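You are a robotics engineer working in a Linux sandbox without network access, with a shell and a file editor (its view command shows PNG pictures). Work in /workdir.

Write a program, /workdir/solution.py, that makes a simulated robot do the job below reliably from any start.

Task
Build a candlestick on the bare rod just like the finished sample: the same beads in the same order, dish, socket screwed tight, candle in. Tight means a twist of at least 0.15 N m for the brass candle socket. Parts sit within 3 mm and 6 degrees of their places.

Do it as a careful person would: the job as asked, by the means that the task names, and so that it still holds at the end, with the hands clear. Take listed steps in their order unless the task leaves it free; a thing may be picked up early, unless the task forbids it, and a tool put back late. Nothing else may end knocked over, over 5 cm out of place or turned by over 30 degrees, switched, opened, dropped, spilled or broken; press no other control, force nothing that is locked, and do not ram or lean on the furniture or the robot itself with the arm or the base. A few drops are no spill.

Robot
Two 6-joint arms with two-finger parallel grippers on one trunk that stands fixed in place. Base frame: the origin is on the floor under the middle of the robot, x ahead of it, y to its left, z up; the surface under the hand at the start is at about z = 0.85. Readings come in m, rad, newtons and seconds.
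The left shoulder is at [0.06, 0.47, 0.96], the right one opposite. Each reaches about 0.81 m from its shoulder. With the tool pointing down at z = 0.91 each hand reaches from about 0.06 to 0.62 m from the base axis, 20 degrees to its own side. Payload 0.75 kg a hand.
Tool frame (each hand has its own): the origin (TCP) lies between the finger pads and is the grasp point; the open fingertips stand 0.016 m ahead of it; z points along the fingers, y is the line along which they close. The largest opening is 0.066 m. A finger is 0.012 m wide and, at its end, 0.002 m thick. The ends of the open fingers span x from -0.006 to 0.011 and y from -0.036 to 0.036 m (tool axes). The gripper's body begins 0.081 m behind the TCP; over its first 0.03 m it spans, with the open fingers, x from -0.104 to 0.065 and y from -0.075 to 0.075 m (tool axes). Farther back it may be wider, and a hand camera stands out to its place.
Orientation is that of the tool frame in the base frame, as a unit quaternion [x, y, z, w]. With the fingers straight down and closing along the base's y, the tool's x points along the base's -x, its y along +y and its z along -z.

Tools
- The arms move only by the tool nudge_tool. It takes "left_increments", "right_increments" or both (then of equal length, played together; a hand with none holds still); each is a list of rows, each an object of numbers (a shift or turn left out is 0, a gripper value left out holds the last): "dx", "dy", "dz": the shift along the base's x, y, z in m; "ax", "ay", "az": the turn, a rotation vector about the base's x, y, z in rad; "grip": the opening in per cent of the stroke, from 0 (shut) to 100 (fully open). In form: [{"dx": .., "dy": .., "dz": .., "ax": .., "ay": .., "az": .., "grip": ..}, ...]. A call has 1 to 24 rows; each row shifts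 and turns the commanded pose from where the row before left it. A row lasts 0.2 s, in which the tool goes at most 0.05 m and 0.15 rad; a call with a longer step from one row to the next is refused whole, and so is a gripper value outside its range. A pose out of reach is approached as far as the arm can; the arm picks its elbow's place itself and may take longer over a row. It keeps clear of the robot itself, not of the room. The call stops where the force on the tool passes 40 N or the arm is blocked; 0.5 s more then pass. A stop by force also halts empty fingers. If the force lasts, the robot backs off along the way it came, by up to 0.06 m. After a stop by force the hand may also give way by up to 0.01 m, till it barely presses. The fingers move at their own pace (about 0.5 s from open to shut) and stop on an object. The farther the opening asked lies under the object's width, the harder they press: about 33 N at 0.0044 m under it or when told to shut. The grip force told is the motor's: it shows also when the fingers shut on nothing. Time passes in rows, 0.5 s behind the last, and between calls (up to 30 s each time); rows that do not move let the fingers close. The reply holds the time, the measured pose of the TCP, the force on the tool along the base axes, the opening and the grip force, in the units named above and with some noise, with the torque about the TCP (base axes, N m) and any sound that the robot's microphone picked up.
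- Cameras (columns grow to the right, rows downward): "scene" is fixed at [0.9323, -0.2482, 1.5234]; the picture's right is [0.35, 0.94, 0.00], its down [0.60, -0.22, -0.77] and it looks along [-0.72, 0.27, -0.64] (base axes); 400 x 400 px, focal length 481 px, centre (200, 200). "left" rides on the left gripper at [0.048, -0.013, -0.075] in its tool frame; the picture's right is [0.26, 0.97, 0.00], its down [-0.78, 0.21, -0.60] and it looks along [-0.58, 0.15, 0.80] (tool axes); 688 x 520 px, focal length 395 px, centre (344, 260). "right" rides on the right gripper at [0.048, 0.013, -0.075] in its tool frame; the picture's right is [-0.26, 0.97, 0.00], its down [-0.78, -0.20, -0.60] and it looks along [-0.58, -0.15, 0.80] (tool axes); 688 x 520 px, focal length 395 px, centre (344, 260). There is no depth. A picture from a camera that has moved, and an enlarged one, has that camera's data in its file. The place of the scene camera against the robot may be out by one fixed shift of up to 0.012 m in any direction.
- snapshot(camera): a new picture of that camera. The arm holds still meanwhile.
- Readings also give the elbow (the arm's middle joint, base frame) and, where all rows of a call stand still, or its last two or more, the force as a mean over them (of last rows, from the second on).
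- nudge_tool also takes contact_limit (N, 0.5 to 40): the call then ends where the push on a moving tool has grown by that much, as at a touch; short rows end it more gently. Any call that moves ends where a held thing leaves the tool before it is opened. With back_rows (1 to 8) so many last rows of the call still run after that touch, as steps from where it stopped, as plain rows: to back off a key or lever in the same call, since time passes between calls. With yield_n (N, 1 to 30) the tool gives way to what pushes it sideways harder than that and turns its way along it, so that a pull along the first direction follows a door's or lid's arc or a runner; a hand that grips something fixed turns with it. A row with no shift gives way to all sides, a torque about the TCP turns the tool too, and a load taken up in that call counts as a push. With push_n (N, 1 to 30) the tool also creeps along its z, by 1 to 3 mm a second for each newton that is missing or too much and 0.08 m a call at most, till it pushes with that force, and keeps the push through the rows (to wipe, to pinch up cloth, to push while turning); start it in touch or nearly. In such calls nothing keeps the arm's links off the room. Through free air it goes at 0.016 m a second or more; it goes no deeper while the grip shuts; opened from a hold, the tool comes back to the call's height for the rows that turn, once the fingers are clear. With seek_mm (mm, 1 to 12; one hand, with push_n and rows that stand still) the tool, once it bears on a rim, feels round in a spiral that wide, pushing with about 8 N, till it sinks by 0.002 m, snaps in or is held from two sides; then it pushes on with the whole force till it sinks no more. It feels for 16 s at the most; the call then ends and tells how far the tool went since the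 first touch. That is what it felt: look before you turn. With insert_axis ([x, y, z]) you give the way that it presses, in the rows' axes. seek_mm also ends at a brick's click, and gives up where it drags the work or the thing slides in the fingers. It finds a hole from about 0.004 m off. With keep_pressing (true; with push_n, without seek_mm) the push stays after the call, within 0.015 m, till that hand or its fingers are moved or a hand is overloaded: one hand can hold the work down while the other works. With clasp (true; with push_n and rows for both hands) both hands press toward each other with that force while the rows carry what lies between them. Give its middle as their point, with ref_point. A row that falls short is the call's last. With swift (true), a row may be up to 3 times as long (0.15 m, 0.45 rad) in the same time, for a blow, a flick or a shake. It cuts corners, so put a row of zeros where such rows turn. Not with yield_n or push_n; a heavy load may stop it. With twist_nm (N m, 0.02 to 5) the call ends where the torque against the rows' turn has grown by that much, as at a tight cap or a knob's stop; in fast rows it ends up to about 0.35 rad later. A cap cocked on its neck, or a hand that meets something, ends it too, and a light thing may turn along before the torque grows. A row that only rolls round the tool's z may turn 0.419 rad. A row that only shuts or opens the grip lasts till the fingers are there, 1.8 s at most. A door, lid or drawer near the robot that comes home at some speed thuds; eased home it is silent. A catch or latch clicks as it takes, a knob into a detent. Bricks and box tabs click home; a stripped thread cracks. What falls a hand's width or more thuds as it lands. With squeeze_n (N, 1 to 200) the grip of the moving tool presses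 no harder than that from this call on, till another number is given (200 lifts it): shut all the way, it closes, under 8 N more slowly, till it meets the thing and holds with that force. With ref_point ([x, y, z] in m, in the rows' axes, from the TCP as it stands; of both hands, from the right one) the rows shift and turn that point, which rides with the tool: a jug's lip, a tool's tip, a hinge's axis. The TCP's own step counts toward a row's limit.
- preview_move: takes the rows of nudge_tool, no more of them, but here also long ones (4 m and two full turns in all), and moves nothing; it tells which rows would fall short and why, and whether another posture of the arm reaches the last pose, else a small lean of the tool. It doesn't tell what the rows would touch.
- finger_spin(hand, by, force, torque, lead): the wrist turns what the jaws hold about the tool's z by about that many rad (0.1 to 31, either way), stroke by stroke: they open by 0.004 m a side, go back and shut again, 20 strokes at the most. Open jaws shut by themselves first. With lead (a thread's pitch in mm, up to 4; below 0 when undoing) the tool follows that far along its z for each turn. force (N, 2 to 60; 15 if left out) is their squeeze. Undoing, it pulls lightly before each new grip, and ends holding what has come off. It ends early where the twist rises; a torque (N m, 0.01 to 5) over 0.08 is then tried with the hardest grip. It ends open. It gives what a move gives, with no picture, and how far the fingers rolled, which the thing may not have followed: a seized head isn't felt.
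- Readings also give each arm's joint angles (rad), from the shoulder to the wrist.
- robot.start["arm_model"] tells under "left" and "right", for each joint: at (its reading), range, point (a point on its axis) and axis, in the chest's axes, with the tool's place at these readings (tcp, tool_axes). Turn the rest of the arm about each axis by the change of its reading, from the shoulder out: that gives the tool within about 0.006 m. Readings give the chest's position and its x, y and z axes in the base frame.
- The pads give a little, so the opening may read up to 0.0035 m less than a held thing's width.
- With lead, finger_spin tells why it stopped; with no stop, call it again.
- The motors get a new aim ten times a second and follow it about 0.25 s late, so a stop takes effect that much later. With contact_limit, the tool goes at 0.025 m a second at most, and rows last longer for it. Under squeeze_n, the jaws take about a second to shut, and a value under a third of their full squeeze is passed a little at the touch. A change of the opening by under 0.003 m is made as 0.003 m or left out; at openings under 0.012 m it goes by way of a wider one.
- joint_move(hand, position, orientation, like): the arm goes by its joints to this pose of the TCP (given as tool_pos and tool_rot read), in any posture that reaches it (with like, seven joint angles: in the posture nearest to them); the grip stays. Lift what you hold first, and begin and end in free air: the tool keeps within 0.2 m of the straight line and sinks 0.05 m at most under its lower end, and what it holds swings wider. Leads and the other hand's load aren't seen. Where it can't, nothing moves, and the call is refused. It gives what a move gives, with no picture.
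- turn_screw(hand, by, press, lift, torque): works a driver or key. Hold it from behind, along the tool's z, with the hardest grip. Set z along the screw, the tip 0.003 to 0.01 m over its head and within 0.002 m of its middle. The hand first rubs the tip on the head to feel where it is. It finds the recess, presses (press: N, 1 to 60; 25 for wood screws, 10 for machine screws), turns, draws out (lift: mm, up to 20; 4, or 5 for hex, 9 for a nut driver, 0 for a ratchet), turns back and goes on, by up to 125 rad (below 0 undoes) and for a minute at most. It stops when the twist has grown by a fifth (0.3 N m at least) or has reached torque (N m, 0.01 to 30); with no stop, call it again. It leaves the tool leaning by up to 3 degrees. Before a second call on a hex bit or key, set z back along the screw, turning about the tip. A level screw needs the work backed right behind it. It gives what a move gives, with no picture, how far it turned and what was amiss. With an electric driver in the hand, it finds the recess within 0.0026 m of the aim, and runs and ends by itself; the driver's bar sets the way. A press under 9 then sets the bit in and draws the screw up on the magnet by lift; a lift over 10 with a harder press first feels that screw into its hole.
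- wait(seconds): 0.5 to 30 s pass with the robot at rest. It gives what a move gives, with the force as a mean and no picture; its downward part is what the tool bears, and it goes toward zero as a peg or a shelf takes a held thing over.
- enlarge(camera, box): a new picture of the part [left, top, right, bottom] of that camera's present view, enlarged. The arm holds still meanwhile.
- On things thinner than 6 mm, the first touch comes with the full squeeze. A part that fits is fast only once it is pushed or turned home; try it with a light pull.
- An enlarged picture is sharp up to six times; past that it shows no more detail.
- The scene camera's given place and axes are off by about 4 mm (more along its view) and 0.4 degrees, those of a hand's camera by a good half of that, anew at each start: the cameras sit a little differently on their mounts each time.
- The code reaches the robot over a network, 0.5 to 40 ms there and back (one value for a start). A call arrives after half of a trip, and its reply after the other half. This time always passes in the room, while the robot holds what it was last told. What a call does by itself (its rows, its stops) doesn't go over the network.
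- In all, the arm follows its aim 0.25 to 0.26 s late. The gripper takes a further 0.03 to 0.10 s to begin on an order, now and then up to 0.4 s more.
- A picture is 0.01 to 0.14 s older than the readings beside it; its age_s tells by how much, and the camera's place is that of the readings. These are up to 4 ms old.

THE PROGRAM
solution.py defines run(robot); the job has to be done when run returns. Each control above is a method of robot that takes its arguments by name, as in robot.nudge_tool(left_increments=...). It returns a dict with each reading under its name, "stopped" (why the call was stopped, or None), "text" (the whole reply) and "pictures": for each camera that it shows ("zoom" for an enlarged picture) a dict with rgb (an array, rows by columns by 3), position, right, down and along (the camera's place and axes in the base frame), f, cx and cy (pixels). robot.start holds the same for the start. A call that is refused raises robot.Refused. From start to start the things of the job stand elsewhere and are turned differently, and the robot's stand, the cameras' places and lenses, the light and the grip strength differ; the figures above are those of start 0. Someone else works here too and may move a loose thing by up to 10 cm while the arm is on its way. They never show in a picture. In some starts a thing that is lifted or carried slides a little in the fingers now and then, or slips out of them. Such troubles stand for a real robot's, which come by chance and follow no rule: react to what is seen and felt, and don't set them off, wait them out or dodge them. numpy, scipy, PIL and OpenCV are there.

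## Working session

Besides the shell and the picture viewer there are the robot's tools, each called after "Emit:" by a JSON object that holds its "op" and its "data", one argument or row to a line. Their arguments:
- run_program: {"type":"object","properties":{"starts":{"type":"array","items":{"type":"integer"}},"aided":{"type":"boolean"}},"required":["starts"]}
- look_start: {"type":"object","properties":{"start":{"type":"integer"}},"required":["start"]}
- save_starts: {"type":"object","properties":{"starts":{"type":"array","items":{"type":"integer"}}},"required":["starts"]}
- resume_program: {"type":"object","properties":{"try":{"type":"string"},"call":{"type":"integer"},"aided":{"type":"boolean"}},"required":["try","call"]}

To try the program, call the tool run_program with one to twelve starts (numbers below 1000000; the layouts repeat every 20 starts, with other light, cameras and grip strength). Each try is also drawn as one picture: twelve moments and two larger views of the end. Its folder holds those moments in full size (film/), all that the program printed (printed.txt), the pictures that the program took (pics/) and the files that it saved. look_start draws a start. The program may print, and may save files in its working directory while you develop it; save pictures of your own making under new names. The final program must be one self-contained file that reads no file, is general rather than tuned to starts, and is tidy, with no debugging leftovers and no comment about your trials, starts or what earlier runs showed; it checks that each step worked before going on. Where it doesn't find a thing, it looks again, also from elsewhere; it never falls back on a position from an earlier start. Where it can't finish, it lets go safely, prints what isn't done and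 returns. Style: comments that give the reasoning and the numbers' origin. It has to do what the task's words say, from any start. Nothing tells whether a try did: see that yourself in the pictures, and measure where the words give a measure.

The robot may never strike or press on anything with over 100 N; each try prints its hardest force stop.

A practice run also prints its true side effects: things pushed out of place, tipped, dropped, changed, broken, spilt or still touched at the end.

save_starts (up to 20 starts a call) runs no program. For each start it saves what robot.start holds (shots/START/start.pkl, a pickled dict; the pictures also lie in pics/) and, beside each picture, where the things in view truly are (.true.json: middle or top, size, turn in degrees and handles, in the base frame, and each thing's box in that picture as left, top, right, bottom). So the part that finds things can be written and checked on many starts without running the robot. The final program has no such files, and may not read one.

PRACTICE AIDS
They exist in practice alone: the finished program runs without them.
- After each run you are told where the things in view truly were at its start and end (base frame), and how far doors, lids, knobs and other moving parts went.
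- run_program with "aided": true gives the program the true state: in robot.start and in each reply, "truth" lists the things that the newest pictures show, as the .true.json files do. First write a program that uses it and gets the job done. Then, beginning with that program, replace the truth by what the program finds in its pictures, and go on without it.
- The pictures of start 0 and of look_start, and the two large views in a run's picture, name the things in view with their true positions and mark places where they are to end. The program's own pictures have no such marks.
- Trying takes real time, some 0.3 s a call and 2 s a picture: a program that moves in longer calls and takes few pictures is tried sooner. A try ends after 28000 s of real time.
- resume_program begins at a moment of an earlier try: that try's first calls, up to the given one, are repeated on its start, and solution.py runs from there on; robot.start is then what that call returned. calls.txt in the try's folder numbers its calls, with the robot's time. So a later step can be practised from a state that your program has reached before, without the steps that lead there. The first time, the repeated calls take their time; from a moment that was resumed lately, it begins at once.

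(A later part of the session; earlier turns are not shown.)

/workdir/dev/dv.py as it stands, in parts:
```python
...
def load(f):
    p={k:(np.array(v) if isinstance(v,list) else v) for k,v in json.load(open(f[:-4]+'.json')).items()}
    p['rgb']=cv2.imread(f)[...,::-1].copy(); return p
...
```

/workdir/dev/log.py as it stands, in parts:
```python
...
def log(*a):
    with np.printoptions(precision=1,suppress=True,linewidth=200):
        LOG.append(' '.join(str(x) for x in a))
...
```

Emit:
{"op": "run_program", "data": {
  "starts": [43,50,51,52,53,54,55,57],
  "aided": true
}}

```text
start 43: the program ran to its end; ended at 928 s after 753 calls; force stops 0; side effects: none; picture: runs/038_start43/film.png
truly, at the start (base frame, m): candlestick foot middle [0.447, -0.078, 0.939], turned -95.0 degrees; teal cone bead middle [0.366, -0.271, 0.86], turned -92.0 degrees; yellow ball bead middle [0.405, 0.023, 0.863], turned -86.0 degrees; purple ring bead middle [0.546, -0.136, 0.857], turned -89.0 degrees; pink drum bead middle [0.383, 0.195, 0.861], turned -56.0 degrees; black disc bead middle [0.363, -0.181, 0.856], turned -87.0 degrees; orange spindle bead middle [0.381, 0.104, 0.86], turned 94.0 degrees; green ball bead middle [0.475, -0.38, 0.863], turned 102.0 degrees; grey drip dish middle [0.488, 0.035, 0.855], turned -103.0 degrees; cream candle middle [0.452, -0.246, 0.89], turned -72.0 degrees; brass candle socket middle [0.543, -0.413, 0.865], turned -52.0 degrees; blue ball bead middle [0.456, -0.18, 0.863], turned -90.0 degrees; finished sample candlestick middle [0.498, 0.14, 0.98], turned -87.0 degrees; candle block middle [0.538, -0.27, 0.862], turned -90.0 degrees; red ring bead middle [0.552, -0.07, 0.857], turned -90.0 degrees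; clean paper cup middle [0.65, -0.1, 0.892], turned -80.0 degrees
truly, at the end (base frame, m): candlestick foot middle [0.442, -0.081, 0.939], turned -99.0 degrees; teal cone bead middle [0.441, -0.081, 0.884], turned -26.0 degrees; yellow ball bead middle [0.442, -0.081, 0.907], turned -58.0 degrees; purple ring bead middle [0.442, -0.082, 0.927], turned -106.0 degrees; pink drum bead middle [0.442, -0.081, 0.945], turned -117.0 degrees; black disc bead middle [0.442, -0.081, 0.962], turned -50.0 degrees; orange spindle bead middle [0.442, -0.081, 0.978], turned 74.0 degrees; green ball bead middle [0.442, -0.081, 1.001], turned 173.0 degrees; grey drip dish middle [0.442, -0.082, 1.018], turned -35.0 degrees; cream candle middle [0.442, -0.081, 1.07], turned -21.0 degrees; brass candle socket middle [0.442, -0.081, 1.033], turned -15.0 degrees; blue ball bead middle [0.456, -0.18, 0.863], turned -90.0 degrees; finished sample candlestick middle [0.498, 0.14, 0.98], turned -87.0 degrees; candle block middle [0.538, -0.27, 0.862], turned -90.0 degrees
truly, parts that move: scale tare button slides from 0 (shut) to 2 (open) mm: -0 at the start, -0 to -0 on the way, -0 at the end
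The teal bead is in place.
The yellow bead is in place.
The purple bead is in place.
The pink bead is in place.
The black bead is in place.
The orange bead is in place.
The green bead is in place.
The dish is in place.
The socket is in place.
The candle is in place.
The socket is tight: at least 0.171 N m.

start 50: the program ran to its end; ended at 979 s after 788 calls; force stops 0; side effects: none; picture: runs/038_start50/film.png
truly, at the start (base frame, m): candlestick foot middle [0.321, 0.027, 0.939], turned -89.0 degrees; teal cone bead middle [0.288, -0.163, 0.86], turned 77.0 degrees; yellow ball bead middle [0.279, 0.128, 0.863], turned -83.0 degrees; purple ring bead middle [0.442, -0.064, 0.857], turned -88.0 degrees; pink drum bead middle [0.278, 0.217, 0.861], turned -157.0 degrees; black disc bead middle [0.288, -0.089, 0.856], turned -96.0 degrees; orange spindle bead middle [0.356, 0.142, 0.86], turned -99.0 degrees; green ball bead middle [0.334, -0.334, 0.863], turned 164.0 degrees; grey drip dish middle [0.43, 0.116, 0.855], turned -82.0 degrees; cream candle middle [0.36, -0.239, 0.89], turned 130.0 degrees; brass candle socket middle [0.252, -0.248, 0.865], turned -173.0 degrees; blue ball bead middle [0.356, -0.08, 0.863], turned -90.0 degrees; finished sample candlestick middle [0.408, 0.247, 0.98], turned -93.0 degrees; red ring bead middle [0.452, 0.03, 0.857], turned -90.0 degrees; candle block middle [0.438, -0.17, 0.862], turned -90.0 degrees; clean paper cup middle [0.55, 0.0, 0.892], turned -80.0 degrees
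truly, at the end (base frame, m): candlestick foot middle [0.32, 0.028, 0.939], turned -88.0 degrees; teal cone bead middle [0.319, 0.028, 0.884], turned 115.0 degrees; yellow ball bead middle [0.319, 0.028, 0.907], turned -31.0 degrees; purple ring bead middle [0.319, 0.028, 0.927], turned -73.0 degrees; pink drum bead middle [0.319, 0.028, 0.945], turned -109.0 degrees; black disc bead middle [0.32, 0.028, 0.962], turned -53.0 degrees; orange spindle bead middle [0.32, 0.028, 0.978], turned -151.0 degrees; green ball bead middle [0.32, 0.028, 1.001], turned -120.0 degrees; grey drip dish middle [0.32, 0.029, 1.018], turned -128.0 degrees; cream candle middle [0.319, 0.028, 1.07], turned 121.0 degrees; brass candle socket middle [0.32, 0.028, 1.033], turned -154.0 degrees; finished sample candlestick middle [0.408, 0.247, 0.98], turned -93.0 degrees; candle block middle [0.438, -0.17, 0.862], turned -90.0 degrees; clean paper cup middle [0.54, 0.285, 0.892], turned -95.0 degrees; blue ball bead middle [0.356, -0.08, 0.863], turned -90.0 degrees; scale tare button middle [0.544, -0.235, 0.869], slid to -0.0 (shut 0.0, open 0.002)
truly, parts that move: scale tare button slides from 0 (shut) to 2 (open) mm: -0 at the start, -0 to -0 on the way, -0 at the end
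The teal bead is in place.
The yellow bead is in place.
The purple bead is in place.
The pink bead is in place.
The black bead is in place.
The orange bead is in place.
The green bead is in place.
The dish is in place.
The socket is in place.
The candle is in place.
The socket is tight: at least 0.162 N m.

start 51: the program ran to its end; ended at 1023 s after 834 calls; force stops 0; side effects: none; picture: runs/038_start51/film.png
truly, at the start (base frame, m): candlestick foot middle [0.365, 0.063, 0.939], turned -91.0 degrees; teal cone bead middle [0.316, -0.132, 0.86], turned 136.0 degrees; yellow ball bead middle [0.409, 0.189, 0.863], turned 135.0 degrees; purple ring bead middle [0.511, -0.01, 0.857], turned -82.0 degrees; pink drum bead middle [0.331, 0.192, 0.861], turned -65.0 degrees; black disc bead middle [0.311, -0.035, 0.856], turned -90.0 degrees; orange spindle bead middle [0.303, 0.305, 0.86], turned 175.0 degrees; green ball bead middle [0.418, -0.11, 0.863], turned -169.0 degrees; grey drip dish middle [0.489, 0.17, 0.855], turned -87.0 degrees; cream candle middle [0.391, -0.273, 0.89], turned 109.0 degrees; brass candle socket middle [0.515, -0.235, 0.865], turned -159.0 degrees; finished sample candlestick middle [0.428, 0.297, 0.98], turned -87.0 degrees; blue ball bead middle [0.406, -0.03, 0.863], turned -90.0 degrees; candle block middle [0.488, -0.12, 0.862], turned -90.0 degrees; clean paper cup middle [0.59, 0.335, 0.892], turned -95.0 degrees; clean paper cup middle [0.6, 0.24, 0.892], turned -40.0 degrees
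truly, at the end (base frame, m): candlestick foot middle [0.363, 0.064, 0.939], turned -91.0 degrees; teal cone bead middle [0.363, 0.064, 0.884], turned 178.0 degrees; yellow ball bead middle [0.363, 0.063, 0.907], turned 109.0 degrees; purple ring bead middle [0.363, 0.063, 0.927], turned -67.0 degrees; pink drum bead middle [0.363, 0.063, 0.945], turned -94.0 degrees; black disc bead middle [0.363, 0.064, 0.962], turned -56.0 degrees; orange spindle bead middle [0.363, 0.063, 0.978], turned -164.0 degrees; grey drip dish middle [0.363, 0.064, 1.013], turned 33.0 degrees; cream candle middle [0.363, 0.064, 1.07], turned 98.0 degrees; brass candle socket middle [0.363, 0.064, 1.033], turned -132.0 degrees; finished sample candlestick middle [0.428, 0.297, 0.98], turned -87.0 degrees
truly, parts that move: scale tare button slides from 0 (shut) to 2 (open) mm: -0 at the start, -0 to -0 on the way, -0 at the end
The teal bead is in place.
The yellow bead is in place.
The purple bead is in place.
The pink bead is in place.
The black bead is in place.
The orange bead is in place.
Setback: it isn't where it was.
The green bead is in place.
Setback: stopped in row 5 (left hand): the held thing left the tool; the commanded pose is now the measured one.
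The dish is in place.
The socket is in place.
The candle is in place.
The socket is tight: at least 0.162 N m.

start 52: the program ran to its end; ended at 939 s after 755 calls; force stops 0; side effects: none; picture: runs/038_start52/film.png
truly, at the start (base frame, m): candlestick foot middle [0.338, -0.024, 0.939], turned -91.0 degrees; teal cone bead middle [0.295, -0.207, 0.86], turned 75.0 degrees; yellow ball bead middle [0.242, -0.06, 0.863], turned -91.0 degrees; purple ring bead middle [0.442, -0.136, 0.857], turned -89.0 degrees; pink drum bead middle [0.282, 0.208, 0.861], turned -26.0 degrees; black disc bead middle [0.278, -0.131, 0.856], turned -95.0 degrees; orange spindle bead middle [0.272, 0.124, 0.86], turned -58.0 degrees; green ball bead middle [0.363, -0.241, 0.863], turned -29.0 degrees; grey drip dish middle [0.377, 0.089, 0.854], turned -58.0 degrees; cream candle middle [0.345, -0.358, 0.89], turned 115.0 degrees; brass candle socket middle [0.448, -0.335, 0.865], turned 158.0 degrees; blue ball bead middle [0.356, -0.13, 0.863], turned -90.0 degrees; candle block middle [0.438, -0.22, 0.862], turned -90.0 degrees; finished sample candlestick middle [0.41, 0.208, 0.98], turned -75.0 degrees; red ring bead middle [0.452, -0.02, 0.857], turned -90.0 degrees; clean paper cup middle [0.55, -0.05, 0.892], turned -80.0 degrees
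truly, at the end (base frame, m): candlestick foot middle [0.334, -0.029, 0.939], turned -95.0 degrees; teal cone bead middle [0.334, -0.029, 0.884], turned 100.0 degrees; yellow ball bead middle [0.334, -0.029, 0.907], turned -112.0 degrees; purple ring bead middle [0.334, -0.029, 0.927], turned -134.0 degrees; pink drum bead middle [0.334, -0.029, 0.945], turned -8.0 degrees; black disc bead middle [0.334, -0.029, 0.962], turned -119.0 degrees; orange spindle bead middle [0.334, -0.028, 0.978], turned -68.0 degrees; green ball bead middle [0.335, -0.029, 1.001], turned 27.0 degrees; grey drip dish middle [0.335, -0.029, 1.018], turned -104.0 degrees; cream candle middle [0.334, -0.029, 1.07], turned -174.0 degrees; brass candle socket middle [0.334, -0.029, 1.033], turned 107.0 degrees; finished sample candlestick middle [0.41, 0.208, 0.98], turned -75.0 degrees; candle block middle [0.438, -0.22, 0.862], turned -90.0 degrees; blue ball bead middle [0.356, -0.13, 0.863], turned -90.0 degrees; scale tare button middle [0.544, -0.285, 0.869], slid to -0.0 (shut 0.0, open 0.002); clean paper cup middle [0.54, 0.235, 0.892], turned -95.0 degrees
truly, parts that move: scale tare button slides from 0 (shut) to 2 (open) mm: -0 at the start, -0 to -0 on the way, -0 at the end
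The teal bead is in place.
The yellow bead is in place.
The purple bead is in place.
The pink bead is in place.
The black bead is in place.
The orange bead is in place.
The green bead is in place.
The dish is in place.
The socket is in place.
The candle is in place.
The socket is tight: at least 0.170 N m.

start 53: the program ran to its end; ended at 927 s after 767 calls; force stops 0; side effects: none; picture: runs/038_start53/film.png
truly, at the start (base frame, m): candlestick foot middle [0.318, -0.067, 0.939], turned -21.0 degrees; teal cone bead middle [0.291, -0.279, 0.86], turned -17.0 degrees; yellow ball bead middle [0.304, 0.15, 0.863], turned 85.0 degrees; purple ring bead middle [0.444, -0.139, 0.857], turned -80.0 degrees; pink drum bead middle [0.282, 0.061, 0.861], turned 72.0 degrees; black disc bead middle [0.269, -0.18, 0.856], turned -85.0 degrees; orange spindle bead middle [0.352, 0.042, 0.86], turned -88.0 degrees; green ball bead middle [0.414, -0.362, 0.863], turned 61.0 degrees; grey drip dish middle [0.444, 0.015, 0.855], turned -88.0 degrees; cream candle middle [0.256, -0.374, 0.89], turned -108.0 degrees; brass candle socket middle [0.378, -0.297, 0.865], turned 139.0 degrees; finished sample candlestick middle [0.416, 0.148, 0.98], turned -79.0 degrees; blue ball bead middle [0.356, -0.18, 0.863], turned -90.0 degrees; candle block middle [0.438, -0.27, 0.862], turned -90.0 degrees; red ring bead middle [0.452, -0.07, 0.857], turned -90.0 degrees; clean paper cup middle [0.55, -0.1, 0.892], turned -80.0 degrees
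truly, at the end (base frame, m): candlestick foot middle [0.318, -0.067, 0.939], turned -21.0 degrees; teal cone bead middle [0.318, -0.067, 0.884], turned 68.0 degrees; yellow ball bead middle [0.318, -0.067, 0.907], turned 97.0 degrees; purple ring bead middle [0.317, -0.067, 0.927], turned -82.0 degrees; pink drum bead middle [0.318, -0.066, 0.945], turned 29.0 degrees; black disc bead middle [0.318, -0.067, 0.962], turned -24.0 degrees; orange spindle bead middle [0.318, -0.067, 0.978], turned -130.0 degrees; green ball bead middle [0.318, -0.066, 1.001], turned 60.0 degrees; grey drip dish middle [0.318, -0.066, 1.018], turned -138.0 degrees; cream candle middle [0.318, -0.067, 1.07], turned -54.0 degrees; brass candle socket middle [0.318, -0.067, 1.033], turned 167.0 degrees; blue ball bead middle [0.356, -0.18, 0.863], turned -90.0 degrees; candle block middle [0.438, -0.27, 0.862], turned -90.0 degrees; finished sample candlestick middle [0.416, 0.148, 0.98], turned -79.0 degrees; scale tare button middle [0.544, -0.335, 0.869], slid to -0.0 (shut 0.0, open 0.002)
truly, parts that move: scale tare button slides from 0 (shut) to 2 (open) mm: -0 at the start, -0 to -0 on the way, -0 at the end
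The teal bead is in place.
The yellow bead is in place.
The purple bead is in place.
The pink bead is in place.
The black bead is in place.
The orange bead is in place.
The green bead is in place.
The dish is in place.
The socket is in place.
The candle is in place.
The socket is tight: at least 0.166 N m.

start 54: the program ran to its end; ended at 968 s after 794 calls; force stops 0; side effects: none; picture: runs/038_start54/film.png
truly, at the start (base frame, m): candlestick foot middle [0.381, 0.083, 0.939], turned -90.0 degrees; teal cone bead middle [0.414, -0.27, 0.86], turned -11.0 degrees; yellow ball bead middle [0.332, 0.339, 0.863], turned -136.0 degrees; purple ring bead middle [0.483, -0.002, 0.857], turned -70.0 degrees; pink drum bead middle [0.333, 0.258, 0.861], turned -76.0 degrees; black disc bead middle [0.34, -0.039, 0.856], turned -99.0 degrees; orange spindle bead middle [0.36, 0.18, 0.86], turned -101.0 degrees; green ball bead middle [0.404, -0.101, 0.863], turned -147.0 degrees; grey drip dish middle [0.451, 0.187, 0.855], turned -76.0 degrees; cream candle middle [0.4, -0.206, 0.89], turned -45.0 degrees; brass candle socket middle [0.492, -0.237, 0.865], turned -156.0 degrees; blue ball bead middle [0.406, -0.03, 0.863], turned -90.0 degrees; candle block middle [0.488, -0.12, 0.862], turned -90.0 degrees; finished sample candlestick middle [0.46, 0.3, 0.98], turned -75.0 degrees; red ring bead middle [0.502, 0.08, 0.857], turned -90.0 degrees; clean paper cup middle [0.6, 0.05, 0.892], turned -80.0 degrees
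truly, at the end (base frame, m): candlestick foot middle [0.38, 0.084, 0.939], turned -90.0 degrees; teal cone bead middle [0.379, 0.084, 0.884], turned -4.0 degrees; yellow ball bead middle [0.38, 0.085, 0.907], turned -94.0 degrees; purple ring bead middle [0.38, 0.085, 0.927], turned -49.0 degrees; pink drum bead middle [0.38, 0.085, 0.945], turned -30.0 degrees; black disc bead middle [0.379, 0.083, 0.962], turned -123.0 degrees; orange spindle bead middle [0.38, 0.084, 0.978], turned -76.0 degrees; green ball bead middle [0.379, 0.083, 1.001], turned -133.0 degrees; grey drip dish middle [0.379, 0.084, 1.018], turned -113.0 degrees; cream candle middle [0.38, 0.085, 1.07], turned 10.0 degrees; brass candle socket middle [0.38, 0.084, 1.033], turned 160.0 degrees; finished sample candlestick middle [0.46, 0.3, 0.98], turned -75.0 degrees
truly, parts that move: scale tare button slides from 0 (shut) to 2 (open) mm: -0 at the start, -0 to -0 on the way, -0 at the end
The teal bead is in place.
The yellow bead is in place.
The purple bead is in place.
The pink bead is in place.
The black bead is in place.
Setback: stopped in row 5 (left hand): the held thing left the tool; the commanded pose is now the measured one.
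The orange bead is in place.
The green bead is in place.
The dish is in place.
The socket is in place.
The candle is in place.
The socket is tight: at least 0.174 N m.

start 55: the program ran to its end; ended at 964 s after 777 calls; force stops 0; side effects: none; picture: runs/038_start55/film.png
truly, at the start (base frame, m): candlestick foot middle [0.346, -0.037, 0.939], turned -90.0 degrees; teal cone bead middle [0.359, -0.215, 0.86], turned -2.0 degrees; yellow ball bead middle [0.242, 0.091, 0.863], turned -104.0 degrees; purple ring bead middle [0.444, -0.11, 0.857], turned -88.0 degrees; pink drum bead middle [0.271, 0.176, 0.861], turned -119.0 degrees; black disc bead middle [0.25, -0.006, 0.856], turned 87.0 degrees; orange spindle bead middle [0.309, 0.096, 0.86], turned -83.0 degrees; green ball bead middle [0.287, -0.203, 0.863], turned 97.0 degrees; grey drip dish middle [0.409, 0.089, 0.855], turned -110.0 degrees; cream candle middle [0.268, -0.148, 0.89], turned -34.0 degrees; brass candle socket middle [0.339, -0.333, 0.865], turned 165.0 degrees; finished sample candlestick middle [0.38, 0.207, 0.98], turned -73.0 degrees; blue ball bead middle [0.356, -0.13, 0.863], turned -90.0 degrees; red ring bead middle [0.452, -0.02, 0.857], turned -90.0 degrees; candle block middle [0.438, -0.22, 0.862], turned -90.0 degrees; clean paper cup middle [0.54, 0.045, 0.892], turned -125.0 degrees
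truly, at the end (base frame, m): candlestick foot middle [0.346, -0.036, 0.939], turned -89.0 degrees; teal cone bead middle [0.346, -0.036, 0.884], turned 61.0 degrees; yellow ball bead middle [0.347, -0.036, 0.907], turned -113.0 degrees; purple ring bead middle [0.346, -0.036, 0.927], turned -74.0 degrees; pink drum bead middle [0.346, -0.036, 0.945], turned -116.0 degrees; black disc bead middle [0.346, -0.036, 0.962], turned 60.0 degrees; orange spindle bead middle [0.346, -0.036, 0.978], turned -74.0 degrees; green ball bead middle [0.346, -0.036, 1.001], turned 63.0 degrees; grey drip dish middle [0.346, -0.037, 1.018], turned -160.0 degrees; cream candle middle [0.346, -0.037, 1.07], turned -27.0 degrees; brass candle socket middle [0.346, -0.036, 1.033], turned -158.0 degrees; finished sample candlestick middle [0.38, 0.207, 0.98], turned -73.0 degrees; candle block middle [0.438, -0.22, 0.862], turned -90.0 degrees; blue ball bead middle [0.356, -0.13, 0.863], turned -90.0 degrees; scale tare button middle [0.544, -0.285, 0.869], slid to -0.0 (shut 0.0, open 0.002); clean paper cup middle [0.54, 0.235, 0.892], turned -95.0 degrees
truly, parts that move: scale tare button slides from 0 (shut) to 2 (open) mm: -0 at the start, -0 to -0 on the way, -0 at the end
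The teal bead is in place.
The yellow bead is in place.
The purple bead is in place.
The pink bead is in place.
The black bead is in place.
The orange bead is in place.
The green bead is in place.
The dish is in place.
The socket is in place.
The candle is in place.
The socket is tight: at least 0.166 N m.

start 57: the program ran to its end; ended at 1140 s after 913 calls; force stops 1, the hardest at 46 N; side effects: none; picture: runs/038_start57/film.png
truly, at the start (base frame, m): candlestick foot middle [0.376, 0.094, 0.939], turned 89.0 degrees; teal cone bead middle [0.358, -0.105, 0.86], turned -67.0 degrees; yellow ball bead middle [0.317, 0.211, 0.863], turned -112.0 degrees; purple ring bead middle [0.509, -0.022, 0.857], turned -74.0 degrees; pink drum bead middle [0.306, 0.324, 0.861], turned 164.0 degrees; black disc bead middle [0.332, -0.03, 0.856], turned -95.0 degrees; orange spindle bead middle [0.406, 0.194, 0.86], turned -94.0 degrees; green ball bead middle [0.343, -0.216, 0.863], turned 17.0 degrees; grey drip dish middle [0.485, 0.174, 0.855], turned -91.0 degrees; cream candle middle [0.515, -0.215, 0.89], turned 115.0 degrees; brass candle socket middle [0.429, -0.182, 0.865], turned -13.0 degrees; finished sample candlestick middle [0.464, 0.295, 0.98], turned -81.0 degrees; blue ball bead middle [0.406, -0.03, 0.863], turned -90.0 degrees; candle block middle [0.488, -0.12, 0.862], turned -90.0 degrees; clean paper cup middle [0.59, 0.335, 0.892], turned -95.0 degrees; red ring bead middle [0.502, 0.08, 0.857], turned -90.0 degrees
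truly, at the end (base frame, m): candlestick foot middle [0.375, 0.098, 0.939], turned 89.0 degrees; teal cone bead middle [0.374, 0.098, 0.884], turned -40.0 degrees; yellow ball bead middle [0.374, 0.098, 0.907], turned -52.0 degrees; purple ring bead middle [0.374, 0.098, 0.927], turned -92.0 degrees; pink drum bead middle [0.374, 0.099, 0.945], turned 168.0 degrees; black disc bead middle [0.375, 0.099, 0.962], turned -121.0 degrees; orange spindle bead middle [0.374, 0.098, 0.978], turned -107.0 degrees; green ball bead middle [0.374, 0.098, 1.001], turned 72.0 degrees; grey drip dish middle [0.374, 0.099, 1.018], turned -148.0 degrees; cream candle middle [0.374, 0.098, 1.07], turned -177.0 degrees; brass candle socket middle [0.375, 0.098, 1.033], turned 59.0 degrees; finished sample candlestick middle [0.464, 0.295, 0.98], turned -81.0 degrees
truly, parts that move: scale tare button slides from 0 (shut) to 2 (open) mm: -0 at the start, -0 to -0 on the way, -0 at the end
The teal bead is in place.
The yellow bead is in place.
Setback: the fingers missed it.
The purple bead is in place.
The pink bead is in place.
The black bead is in place.
The orange bead is in place.
The green bead is in place.
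The dish is in place.
Setback: stopped in row 5 (right hand): the held thing left the tool; the commanded pose is now the measured one.
Setback: it isn't where it was.
Setback: something is in the hand's way.
Setback: stopped in row 10 (right hand): the force on the tool passed its limit at 46 N (the readings are from after the stop); the commanded pose is now the measured one.
The socket is in place.
The candle is in place.
The socket is tight: at least 0.165 N m.
```

```bash
cd /workdir; sed -n '/DONE orange/,/DONE dish/p' runs/038_start51/log.txt | cut -c1-170 | head -70
```

```text
DONE orange 302 365.8
pick green right yaw 0.19 tilt 0.60 [ 416.4 -111.3  863. ] False 1 miss 0.48
SETBACK put_on ('green',) it isn't where it was 307
   seated sup 0.00 seen 0.00 inside 0.00 [0. 0. 0.] lean 0.000
   seated sup 0.23 seen 1.00 inside 0.00 [-1.3 -0.   0.9] lean 0.000
   seated sup 0.24 seen 1.00 inside 0.00 [-1.3  0.   0.9] lean 0.000
  find green [ 354.  -178.8  863. ] [  0.   0. 100.] merit 1.00
pick green right yaw 0.08 tilt 0.60 [ 353.9 -178.8  863. ] (array([-0.4, -0.2,  0. ]), np.float64(0.99)) 2 miss 0.5
   width 29.7 of 31.0 [ 1.1  0.7 -0.6]
   load sup 0.98 [-0.3 -0.7 -0.8] lean 0.014
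   part sup 0.98 seen 1.00 top sup 1.00 seen 0.98 [ 0.4  0.1 -0.3] [0.7 1.  1.1] d [-0.7 -0.9 28.3]
   part sup 1.00 seen 0.23 top sup 0.99 seen 0.80 [ 0.3  0.  -0. ] [4.8 2.9 6.5] d [-0.2 -0.5 27.9]
   top [ 0.  -0.3  0.2]
   lined up [-0.9 -0.7  8.6]
   enter 0 [0.4 0.3 0.1]
   enter 1 [ 0.9  0.5 -3.3]
   depth 21 lag -1.5 [5.3 9.9 2.7]
   depth 38 lag 0.6 [5.  9.7 1.6]
   load sup 0.97 [-0.   0.   0.1] lean 0.007
   on sup 0.97 [  0.   -0.8 -37.8] lean 0.019
   seated sup 0.98 seen 1.00 inside 0.93 [ 0.6  0.1 -0. ] lean 0.001
DONE green 350 421.4
pick dish left yaw -0.11 tilt 0.60 [487.7 169.1 854.2] (array([ 0.5,  0.1, -0.1]), np.float64(0.95)) 2 miss 0.39
   width 54.9 of 55.7 [ 1.9 -1.6  0. ]
   load sup 0.95 [-1.2  0.3 -0.4] lean 0.004
   part sup 0.95 seen 1.00 top sup 1.00 seen 1.00 [-0.  -0.3 -0.1] [0.8 0.8 1.2] d [ 0.1  1.3 39.7]
   part sup 0.99 seen 0.68 top sup 0.98 seen 0.71 [ 0.5  0.3 -0.1] [4.7 2.9 6.5] d [ 0.1  0.7 39.6]
   top [-0.2  0.   0.2]
SETBACK put_on ('dish',) stopped in row 5 (left hand): the held thing left the tool; the commanded pose is now the measured one 371
   seated sup 0.26 seen 0.85 inside 0.00 [-2.3 -1.8 -0.6] lean 0.000
   seated sup 0.15 seen 1.00 inside 0.00 [ 0.8 -0.1 -0.6] lean 0.000
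   seated sup 0.14 seen 1.00 inside 0.00 [ 0.8 -0.2 -0.6] lean 0.000
  find dish [450.4  64.5 854.1] [  0.   0. 100.] merit 0.98
pick dish left yaw -2.30 tilt 0.45 [450.6  64.3 854.1] (array([ 0. , -0.1, -0. ]), np.float64(0.98)) 3 miss 0.39
   width 55.6 of 55.7 [ 1.9 -1.5 -1.5]
   load sup 0.96 [-0.4  0.3 -0.6] lean 0.008
   part sup 0.96 seen 1.00 top sup 1.00 seen 1.00 [ 0.2 -0.1  0.1] [0.7 0.7 1.4] d [-0.9 -1.2 51.4]
   part sup 1.00 seen 0.68 top sup 0.97 seen 1.00 [0.4 0.4 0.1] [4.7 2.9 6.4] d [-0.6 -2.  51.2]
   top [-0.1  0.2  0.6]
   lined up [-0.8  1.3  5.4]
   enter 0 [ 1.3 -0.4 -5.6]
   depth 12 lag 1.1 [ 4.3 -6.3  0.9]
   load sup 0.99 [-0.  0.  0.] lean 0.002
   on sup 0.99 [  0.8  -0.6 -10.8] lean 0.003
   seated sup 0.99 seen 1.00 inside 0.94 [ 0.   0.3 -4.2] lean 0.006
   seated sup 1.00 seen 1.00 inside 0.95 [ 3.2 -1.8 -1.6] lean 0.014
DONE dish 424 508.0
```

View /workdir/runs/038_start51/film.png

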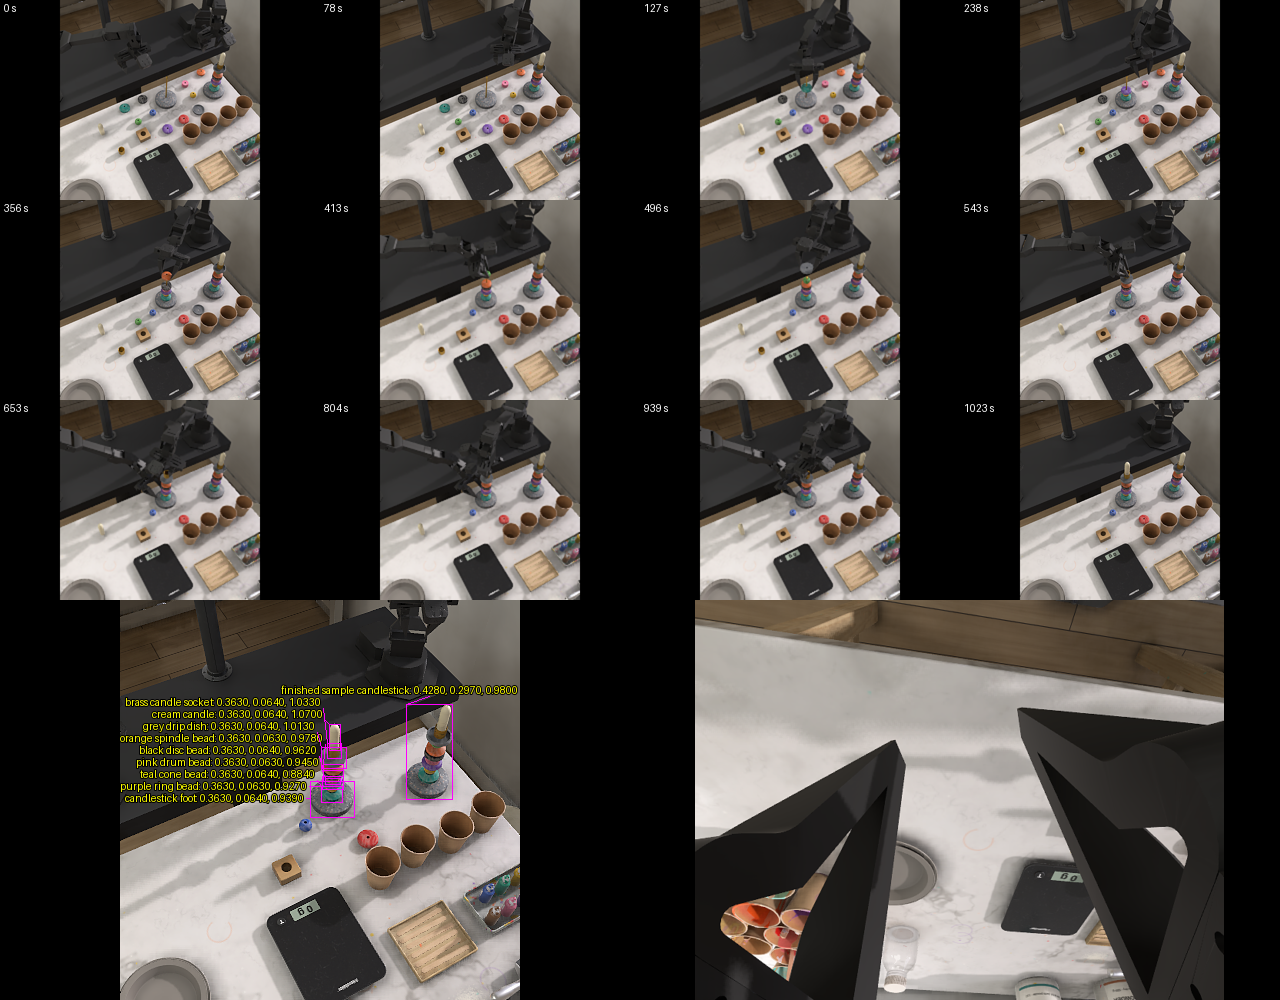

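```bash
cd /workdir && cat dev/slips.py; for r in 025 026 029 034 036 037 038; do OMP_NUM_THREADS=1 timeout 100 python3 dev/slips.py $r; done 2>&1 | cut -c1-200
```

```text
import pickle,numpy as np,glob,sys,os
np.set_printoptions(precision=0,suppress=True)
for d in sorted(glob.glob('/workdir/runs/0[23]*')):
    if not os.path.exists(d+'/log.pkl'): continue
    if len(sys.argv)>1 and not any(a in d for a in sys.argv[1:]): continue
    L=pickle.load(open(d+'/log.pkl','rb'))['log']
    def T(r):
        t=r.get('truth') or []; t=t['things'] if isinstance(t,dict) else t
        return {x['name']:np.array(x['centre']) for x in t if 'centre' in x}
    for i,r in enumerate(L):
        if 'held thing left' in str(r.get('stopped')):
            h='left' if 'left hand' in r['stopped'] else 'right'
            j=max(k for k in range(i) if L[k].get(h+'_tool_pos') is not None)
            p0=np.array(L[j][h+'_tool_pos']); t=T(L[j])
            if not t: print(d[-14:],i,'no truth'); continue
            n=min(t,key=lambda n:np.linalg.norm(t[n]-p0))
            after=[T(x)[n] for x in L[i+1:i+8] if n in T(x)]
            p=np.array(r[h+'_tool_pos'])
            print(os.path.basename(d),i,n,'from',p0*1e3,'stop at',p*1e3,r['stopped'][11:17],'ends',after and after[-1]*1e3,'moved',after and (after[-1]-p)[:2]*1e3)
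026_start15 269 orange spindle bead from [315.  88. 899.] stop at [315.  89. 907.] row 1  ends [316.  90. 860.] moved [1. 1.]
029_start18 211 pink drum bead from [310. 173. 869.] stop at [309. 173. 908.] row 5  ends [317. 171. 861.] moved [ 8. -2.]
029_start18 307 orange spindle bead from [377.  97. 909.] stop at [377.  95. 994.] row 4  ends [382. 119. 860.] moved [ 5. 24.]
029_start22 128 yellow ball bead from [284. 150. 868.] stop at [286. 148. 905.] row 5  ends [334. 173. 865.] moved [48. 25.]
029_start25 156 purple ring bead from [ 498. -132.  904.] stop at [ 497. -131. 1010.] row 5  ends [421. -89. 858.] moved [-76.  42.]
034_start403 123 yellow ball bead from [406.  16. 905.] stop at [ 404.   18. 1053.] row 9  ends [171.  -7.  61.] moved [-233.  -25.]
036_start18 137 grey drip dish from [470. 103. 867.] stop at [471. 103. 906.] row 5  ends [475. 106. 855.] moved [4. 3.]
036_start18 179 green ball bead from [ 458. -299.  871.] stop at [ 458. -300.  912.] row 5  ends [ 462. -297.  863.] moved [4. 3.]
037_start41 390 brass candle socket from [ 328. -234.  915.] stop at [ 330. -238. 1022.] row 6  ends [ 309. -232.  864.] moved [-21.   6.]
037_start43 113 yellow ball bead from [407.  17. 874.] stop at [406.  15. 908.] row 5  ends [403.  19. 863.] moved [-3.  4.]
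037_start44 335 grey drip dish from [440.  90. 910.] stop at [ 431.   86. 1042.] row 9  ends [431.  88. 855.] moved [0. 2.]
038_start51 370 grey drip dish from [ 365.   62. 1083.] stop at [ 365.   60. 1064.] row 5  ends [452.  66. 854.] moved [87.  6.]
038_start54 271 orange spindle bead from [354. 178. 866.] stop at [356. 179. 904.] row 5  ends [360. 181. 860.] moved [4. 2.]
038_start57 432 brass candle socket from [ 416. -179.  907.] stop at [ 420. -182. 1006.] row 5  ends [ 474. -185.  864.] moved [54. -3.]
```

```bash
cd /workdir && sed -n '/DONE dish/,/^screw/p' runs/038_start57/log.txt | grep -v "find socket.*merit 0.[0-5]" | cut -c1-170 | head -70
```

```text
DONE dish 417 491.7
  stands seen 0.79 sup 0.78 [-0.5 -0.2  0. ]
pick socket right yaw 1.27 tilt 0.80 [ 427.7 -180.4  865. ] (array([-0.7, -0.6,  0. ]), np.float64(0.95)) 3 miss 1.05
  stands seen 0.79 sup 0.78 [-0.5 -0.   0. ]
   width 26.9 of 27.5 [ 1.2  0.7 -0.1]
SETBACK put_on ('socket',) stopped in row 5 (right hand): the held thing left the tool; the commanded pose is now the measured one 433
  stands seen 0.79 sup 0.78 [-0.6 -0.   0. ]
   seated sup 0.00 seen 0.00 inside 0.00 [0. 0. 0.] lean 0.000
   seated sup 0.48 seen 1.00 inside 0.02 [ 0.6  0.4 -0.6] lean 0.000
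   seated sup 0.45 seen 1.00 inside 0.04 [ 1.2 -0.7 -2.2] lean 0.000
  find socket [ 479.8 -184.1  865. ] [  0.   0. 100.] merit 0.72
  find socket [ 472.6 -183.7  863.8] [ 99.4 -11.   -0.2] merit 0.79
  find socket [ 479.  -184.4  863.8] [-99.3  11.8  -0. ] merit 0.85
  find socket [ 479.  -184.4  863.8] [-99.4  10.8  -0. ] merit 0.90
  find socket [ 471.  -186.1  863.8] [ 66.2 -75.   -0. ] merit 0.60
  find socket [ 472.6 -183.7  863.8] [ 99.3 -11.4  -0.2] merit 0.78
  find socket [ 471.8 -183.4  866.1] [78.3 -1.1 62.1] merit 0.76
  find socket [ 479.8 -183.9  866.1] [77.7  9.8 62.2] merit 0.65
  find socket [ 480.5 -184.2  866.1] [-76.2  17.9  62.2] merit 0.63
  find socket [ 480.5 -184.4  866.1] [-77.7   9.5  62.2] merit 0.64
  find socket [ 473.6 -182.8  866.1] [77.8 -8.8 62.2] merit 0.65
  find socket [ 479.7 -184.1  865. ] [  0.   0. 100.] merit 0.78
  find socket [ 472.7 -183.8  863.8] [ 99.4 -10.9  -0.3] merit 0.77
  find socket [ 479.  -184.4  863.8] [-99.3  11.8  -0. ] merit 0.89
  find socket [ 479.1 -184.4  863.8] [-99.4  10.9  -0. ] merit 0.91
  find socket [ 477.6 -181.4  863.8] [-93.9 -34.4  -0. ] merit 0.64
  find socket [ 472.7 -183.7  863.8] [ 99.4 -11.4  -0.3] merit 0.79
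  find socket [ 471.8 -183.3  866.1] [78.3 -1.  62.2] merit 0.80
  find socket [ 476.5 -184.3  866.1] [78.3  0.7 62.2] merit 0.64
  find socket [ 480.5 -184.1  866.1] [-76.1  18.4  62.2] merit 0.65
  find socket [ 480.5 -184.3  866.1] [-77.7   9.5  62.2] merit 0.66
  find socket [ 471.8 -183.3  866.1] [78.3 -2.1 62.1] merit 0.76
pick socket right yaw 3.03 tilt -0.47 [ 479.1 -184.4  863.8] (array([-4.9,  0.1,  0. ]), np.float64(0.69)) 1 miss 1.05
  find socket [ 473.2 -184.1  863.8] [ 99.3 -11.6   0.1] merit 1.00
  find socket [ 473.3 -184.1  863.8] [-99.2  12.5  -0.3] merit 0.65
  find socket [ 474.4 -184.3  863.8] [-99.6   8.8   0. ] merit 0.60
  find socket [ 473.2 -184.1  863.8] [ 99.3 -12.    0.1] merit 1.00
SETBACK put_on ('socket',) it isn't where it was 449
  stands seen 0.79 sup 0.78 [-0.5  0.   0. ]
relay socket [ 350.  -100.   863.8] 1.9 0
pick socket right yaw -0.12 tilt 0.33 [ 472.9 -183.9  863.7] (array([0., 0., 0.]), np.float64(0.98)) 2 miss 1.03
  stands seen 0.79 sup 0.78 [-0.6 -0.   0. ]
   width 26.9 of 27.5 [ 0.2 -1.3 -1.7]
   load sup 0.95 [0.6 0.1 0.1] lean 0.091
  find socket [ 357.8 -105.3  865. ] [  0.   0. 100.] merit 0.70
  find socket [ 350.5 -104.4  863.8] [99.6  9.1  0. ] merit 0.69
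  find socket [ 349.5 -103.6  863.8] [90.9 41.6  0. ] merit 0.76
  find socket [ 348.1 -102.1  863.8] [47.8 87.8  0.1] merit 1.00
  find socket [ 348.  -102.1  863.8] [47.5 88.   0.1] merit 1.00
  find socket [ 349.1 -100.8  863.8] [-50.2 -86.5  -0. ] merit 0.72
  find socket [ 348.4 -105.5  866.1] [77.9 -7.9 62.2] merit 0.73
  find socket [ 349.  -103.7  866.1] [73.6 26.9 62.2] merit 0.70
  find socket [ 348.5 -103.   866.1] [57.  53.7 62.2] merit 0.60
  find socket [ 358.2 -103.2  866.1] [-48.9  61.2  62.2] merit 0.68
  find socket [ 356.4 -101.5  866.1] [-71.7  31.5  62.2] merit 0.63
  find socket [ 358.6 -103.7  866.1] [-78.3  -0.3  62.2] merit 0.60
  find socket [352.5 -99.5 866.1] [ 24.2 -74.6  62.1] merit 0.61
  find socket [ 351.5 -100.2  866.1] [ 52.1 -58.5  62.2] merit 0.70
  find socket [ 351.4 -100.2  866.1] [ 54.6 -56.1  62.2] merit 0.72
pick socket right yaw 1.07 tilt -0.32 [ 347.6 -102.7  863.7] (array([0., 0., 0.]), np.float64(1.0)) 2 miss 1.1
  stands seen 0.79 sup 0.78 [-0.6 -0.1  0. ]
   width 26.9 of 27.5 [-2.1 -1.6 -2.8]
   load sup 0.96 [-0.9 -0.1  0.8] lean 0.041
   part sup 0.96 seen 1.00 top sup 0.72 seen 1.00 [-0.3 -0.2 -1.1] [0.3 1.5 0.3] d [-0.1  1.2 30.8]
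   part sup 1.00 seen 0.29 top sup 1.00 seen 1.00 [ 0.1  0.4 -0.3] [4.7 2.  3.2] d [-0.8  0.1 30.1]
   top [-0.1  1.  -1. ]
   lined up [ 0.4 -0.6  5.2]
   enter 0 [ 0.4  0.3 -3.1]
   load sup 0.89 [-0.6  0.2 -1.4] lean 0.011
   on sup 0.89 [ 0.3 -0.7 -4.6] lean 0.016
```

```bash
cd /workdir && sed -n '/on sup 0.89 \[ 0.3 -0.7 -4.6/,$p' runs/038_start57/log.txt | cut -c1-170 | head -32; cat > dev/calls.py <<'E'
import pickle,numpy as np,sys
from scipy.spatial.transform import Rotation as Ro
np.set_printoptions(precision=0,suppress=True,linewidth=200)
L=pickle.load(open('/workdir/runs/%s/log.pkl'%sys.argv[1],'rb'))['log']
for r in L[int(sys.argv[2])-1:int(sys.argv[3])]:
    h=[k[:-11] for k in r['args'] if k.endswith('_increments')]
    t=[(x['name'].split()[-1],x['centre'],x['tilt']) for x in r.get('truth') or [] if any(n in x['name'] for n in sys.argv[4:]) and 'centre' in x]
    s=''
    if h:
        h=h[0]; R=Ro.from_quat(r[h+'_tool_rot']).as_matrix(); yaw=np.arctan2(-R[0,1],R[1,1])
        s='%s %2d %s yaw %.2f tilt %.2f w %.0f F %s'%(h[0],len(r['args'][h+'_increments']),np.array(r[h+'_tool_pos'])*1e3,yaw,np.arctan2(R[:2,2]@[np.cos(yaw),np.sin(yaw)],-R[2,2]),r[h+'_gripper_width']*1e3,np.array(r[h+'_ft_force']))
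    print(r['n'],r['call'][:5],s,(r.get('stopped') or '')[:60],*t)
E
```

```text
   on sup 0.89 [ 0.3 -0.7 -4.6] lean 0.016
   seated sup 0.95 seen 1.00 inside 0.96 [-0.7 -0.5 -1. ] lean 0.002
steady right merit 1.37 swing -0.64
  stands seen 0.79 sup 0.77 [-0.6 -0.1  0. ]
SETBACK put_on ('socket',) something is in the hand's way 531
  stands seen 0.79 sup 0.78 [-0.6 -0.2  0. ]
   seated sup 0.00 seen 0.00 inside 0.00 [0. 0. 0.] lean 0.000
   seated sup 0.98 seen 1.00 inside 0.80 [ 0.7  0.1 -0.2] lean 0.008
steady right merit 1.37 swing -0.64
SETBACK put_on ('socket',) stopped in row 10 (right hand): the force on the tool passed its limit at 46 N (the readings are from after the stop); the commanded pose is no
  stands seen 0.79 sup 0.78 [-0.6 -0.2  0. ]
   seated sup 0.00 seen 0.00 inside 0.00 [0. 0. 0.] lean 0.000
   seated sup 0.97 seen 1.00 inside 0.81 [ 0.6  0.1 -0.2] lean 0.007
steady right merit 1.37 swing -0.64
  stands seen 0.79 sup 0.78 [-0.5 -0.1  0. ]
   touch [-0.2 -0.4  0.2] [-2.  -5.7  0.9]
   pressed [ 0.2 -0.4 -0.3] [ 1.9  2.6 20.9]
    [ -38.8  -20.  -165.2] Fz 21 T 0.00 w 50.6 [0.376, 0.095, 1.039] 88.0 0 342.0
screw left tilt 0.00 1.4 -1.4
  socket sup 0.97 seen 1.00 [ 0.7 -0.5 -1.8] [ 375.3   97.  1037. ]
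  twist/Fz -2 0 -1 -1 -3 1 7 3 -4 | 2 3 3 2 -0 -2 -3 -2 -2 sure 0.000 
  end [1.4 3.1 4.8] Fz -2 T -0.04 w 48.0 [0.376, 0.095, 1.039] 88.0 0 342.0
  socket sup 0.99 seen 1.00 [-0.5  0.2  0.8] [ 374.8   97.1 1037.7]
  twist/Fz 4 4 4 6 2 -1 -1 2 6 | 6 4 6 4 9 4 2 1 1 sure 0.001 
  end [ 0.2 -0.  -0.7] Fz 1 T 0.05 w 26.6 [0.376, 0.095, 1.038] 88.0 0 182.0
  socket sup 0.98 seen 1.00 [ 0.4  1.3 -0.3] [ 374.8   97.3 1037.5]
  twist/Fz 1 3 -3 2 4 3 3 0 5 | 7 4 1 6 10 9 4 -1 10 sure -0.004 
  end [ 0.  -0.2 -1.6] Fz 10 T 0.07 w 26.6 [0.376, 0.096, 1.038] 89.0 0 21.0
  socket sup 0.96 seen 1.00 [ 0.3  1.4 -0.5] [ 374.6   97.7 1036.9]
  twist/Fz 6 2 9 4 3 1 0 2 0 | 4 3 4 4 9 3 5 12 10 sure 0.010 
  end [-0.9 -1.1 -0.9] Fz 10 T 0.03 w 26.6 [0.376, 0.096, 1.037] 89.0 0 221.0
  socket sup 0.97 seen 1.00 [ 0.   1.  -0.4] [ 374.3   98.  1036.5]
```

```bash
cd /workdir && python3 dev/calls.py 038_start57 512 552 foot | cut -c1-200; python3 - <<'E'
import pickle
L=pickle.load(open('/workdir/runs/038_start51/log.pkl','rb'))['log']
for i in (369,371,380,423): print([ (x['centre'],x['tilt']) for x in L[i]['truth'] if 'drip' in x['name']])
E
```

```text
512 wait   ('foot', [0.376, 0.095, 0.939], 0)
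513 snaps   ('foot', [0.376, 0.095, 0.939], 0)
514 nudge r  4 [ 360.  103. 1039.] yaw 1.19 tilt 1.19 w 27 F [ 0. -3.  1.]  ('foot', [0.376, 0.095, 0.939], 0)
515 nudge r  1 [ 360.  102. 1038.] yaw 1.18 tilt 1.18 w 48 F [-1. -3.  1.]  ('foot', [0.376, 0.095, 0.939], 0)
516 nudge r  5 [ 339.   59. 1039.] yaw 1.19 tilt 1.17 w 48 F [ 3.  6. -3.]  ('foot', [0.376, 0.095, 0.939], 0)
517 wait   ('foot', [0.376, 0.095, 0.939], 0)
518 snaps   ('foot', [0.376, 0.095, 0.939], 0)
519 nudge r 24 [ 335.   60. 1049.] yaw 1.19 tilt 1.18 w 48 F [ 2.  3. -2.]  ('foot', [0.376, 0.095, 0.939], 0)
520 nudge r  1 [ 335.   60. 1049.] yaw 1.19 tilt 1.18 w 51 F [ 0.  2. -2.]  ('foot', [0.376, 0.095, 0.939], 0)
521 snaps   ('foot', [0.376, 0.095, 0.939], 0)
522 nudge r 24 [ 334.   61. 1052.] yaw 1.19 tilt 1.19 w 51 F [ 0.  1. -1.]  ('foot', [0.376, 0.095, 0.939], 0)
523 nudge r  6 [ 312.   63. 1060.] yaw 1.24 tilt 1.28 w 51 F [ 2.  6. -1.]  ('foot', [0.376, 0.095, 0.939], 0)
524 nudge r 24 [284.  47. 999.] yaw 1.37 tilt 1.16 w 51 F [-0.  0.  1.]  ('foot', [0.376, 0.095, 0.939], 0)
525 nudge r 24 [261.  26. 924.] yaw 1.52 tilt 1.00 w 51 F [-0.  2.  2.]  ('foot', [0.376, 0.095, 0.939], 0)
526 nudge r  9 [253.  16. 896.] yaw 1.58 tilt 0.93 w 51 F [0. 1. 3.]  ('foot', [0.376, 0.095, 0.939], 0)
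527 nudge r 24 [280.  65. 869.] yaw 1.40 tilt 0.92 w 51 F [-1. -3.  2.]  ('foot', [0.376, 0.095, 0.939], 0)
528 nudge r  4 [284.  72. 864.] yaw 1.37 tilt 0.91 w 51 F [-1. -5.  3.]  ('foot', [0.376, 0.095, 0.939], 0)
529 nudge r 15 [290.  90. 886.] yaw 1.33 tilt 0.88 w 51 F [ 0.  0. -2.]  ('foot', [0.376, 0.095, 0.939], 0)
530 nudge r 10 [276.  68. 864.] yaw 1.43 tilt 0.66 w 51 F [1. 2. 1.]  ('foot', [0.376, 0.095, 0.939], 0)
531 nudge r 18 [278.  59. 865.] yaw 1.41 tilt 0.42 w 51 F [-3. -2.  4.]  ('foot', [0.376, 0.095, 0.939], 0)
532 wait   ('foot', [0.376, 0.095, 0.939], 0)
533 nudge r  1 [273.  60. 865.] yaw 1.42 tilt 0.41 w 65 F [-5. -5.  7.]  ('foot', [0.376, 0.095, 0.939], 0)
534 nudge r  6 [262.  42. 894.] yaw 1.48 tilt 0.42 w 66 F [ 2.  7. -0.]  ('foot', [0.376, 0.095, 0.939], 0)
535 snaps   ('foot', [0.376, 0.095, 0.939], 0)
536 wait   ('foot', [0.376, 0.095, 0.939], 0)
537 snaps   ('foot', [0.376, 0.095, 0.939], 0)
538 snaps   ('foot', [0.376, 0.095, 0.939], 0)
539 enlar   ('foot', [0.376, 0.095, 0.939], 0)
540 nudge r 14 [264. -15. 859.] yaw 1.21 tilt -0.01 w 66 F [-1.  1.  6.] stopped in row 10 (right hand): the force on the tool passed ('foot', [0.376, 0.095, 0.939], 0)
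541 wait   ('foot', [0.376, 0.095, 0.939], 0)
542 nudge r  1 [264. -15. 859.] yaw 1.21 tilt -0.01 w 66 F [-1.  2.  6.]  ('foot', [0.376, 0.095, 0.939], 0)
543 nudge r  6 [265. -17. 901.] yaw 1.21 tilt -0.01 w 66 F [-0. -1. -3.]  ('foot', [0.376, 0.095, 0.939], 0)
544 snaps   ('foot', [0.376, 0.095, 0.939], 0)
545 wait   ('foot', [0.376, 0.095, 0.939], 0)
546 snaps   ('foot', [0.376, 0.095, 0.939], 0)
547 snaps   ('foot', [0.376, 0.095, 0.939], 0)
548 enlar   ('foot', [0.376, 0.095, 0.939], 0)
549 nudge r 24 [ 288.   68. 1040.] yaw 0.54 tilt 1.02 w 66 F [0. 1. 2.]  ('foot', [0.376, 0.095, 0.939], 0)
550 nudge r  7 [284.  70. 927.] yaw 0.56 tilt 1.02 w 66 F [0. 1. 2.]  ('foot', [0.376, 0.095, 0.939], 0)
551 nudge r  1 [284.  69. 925.] yaw 0.57 tilt 1.02 w 51 F [-0. -0.  2.]  ('foot', [0.376, 0.095, 0.939], 0)
552 snaps   ('foot', [0.376, 0.095, 0.939], 0)
[([0.365, 0.064, 1.067], 1)]
[([0.452, 0.066, 0.854], 180)]
[([0.452, 0.066, 0.854], 180)]
[([0.365, 0.063, 1.013], 180)]
```

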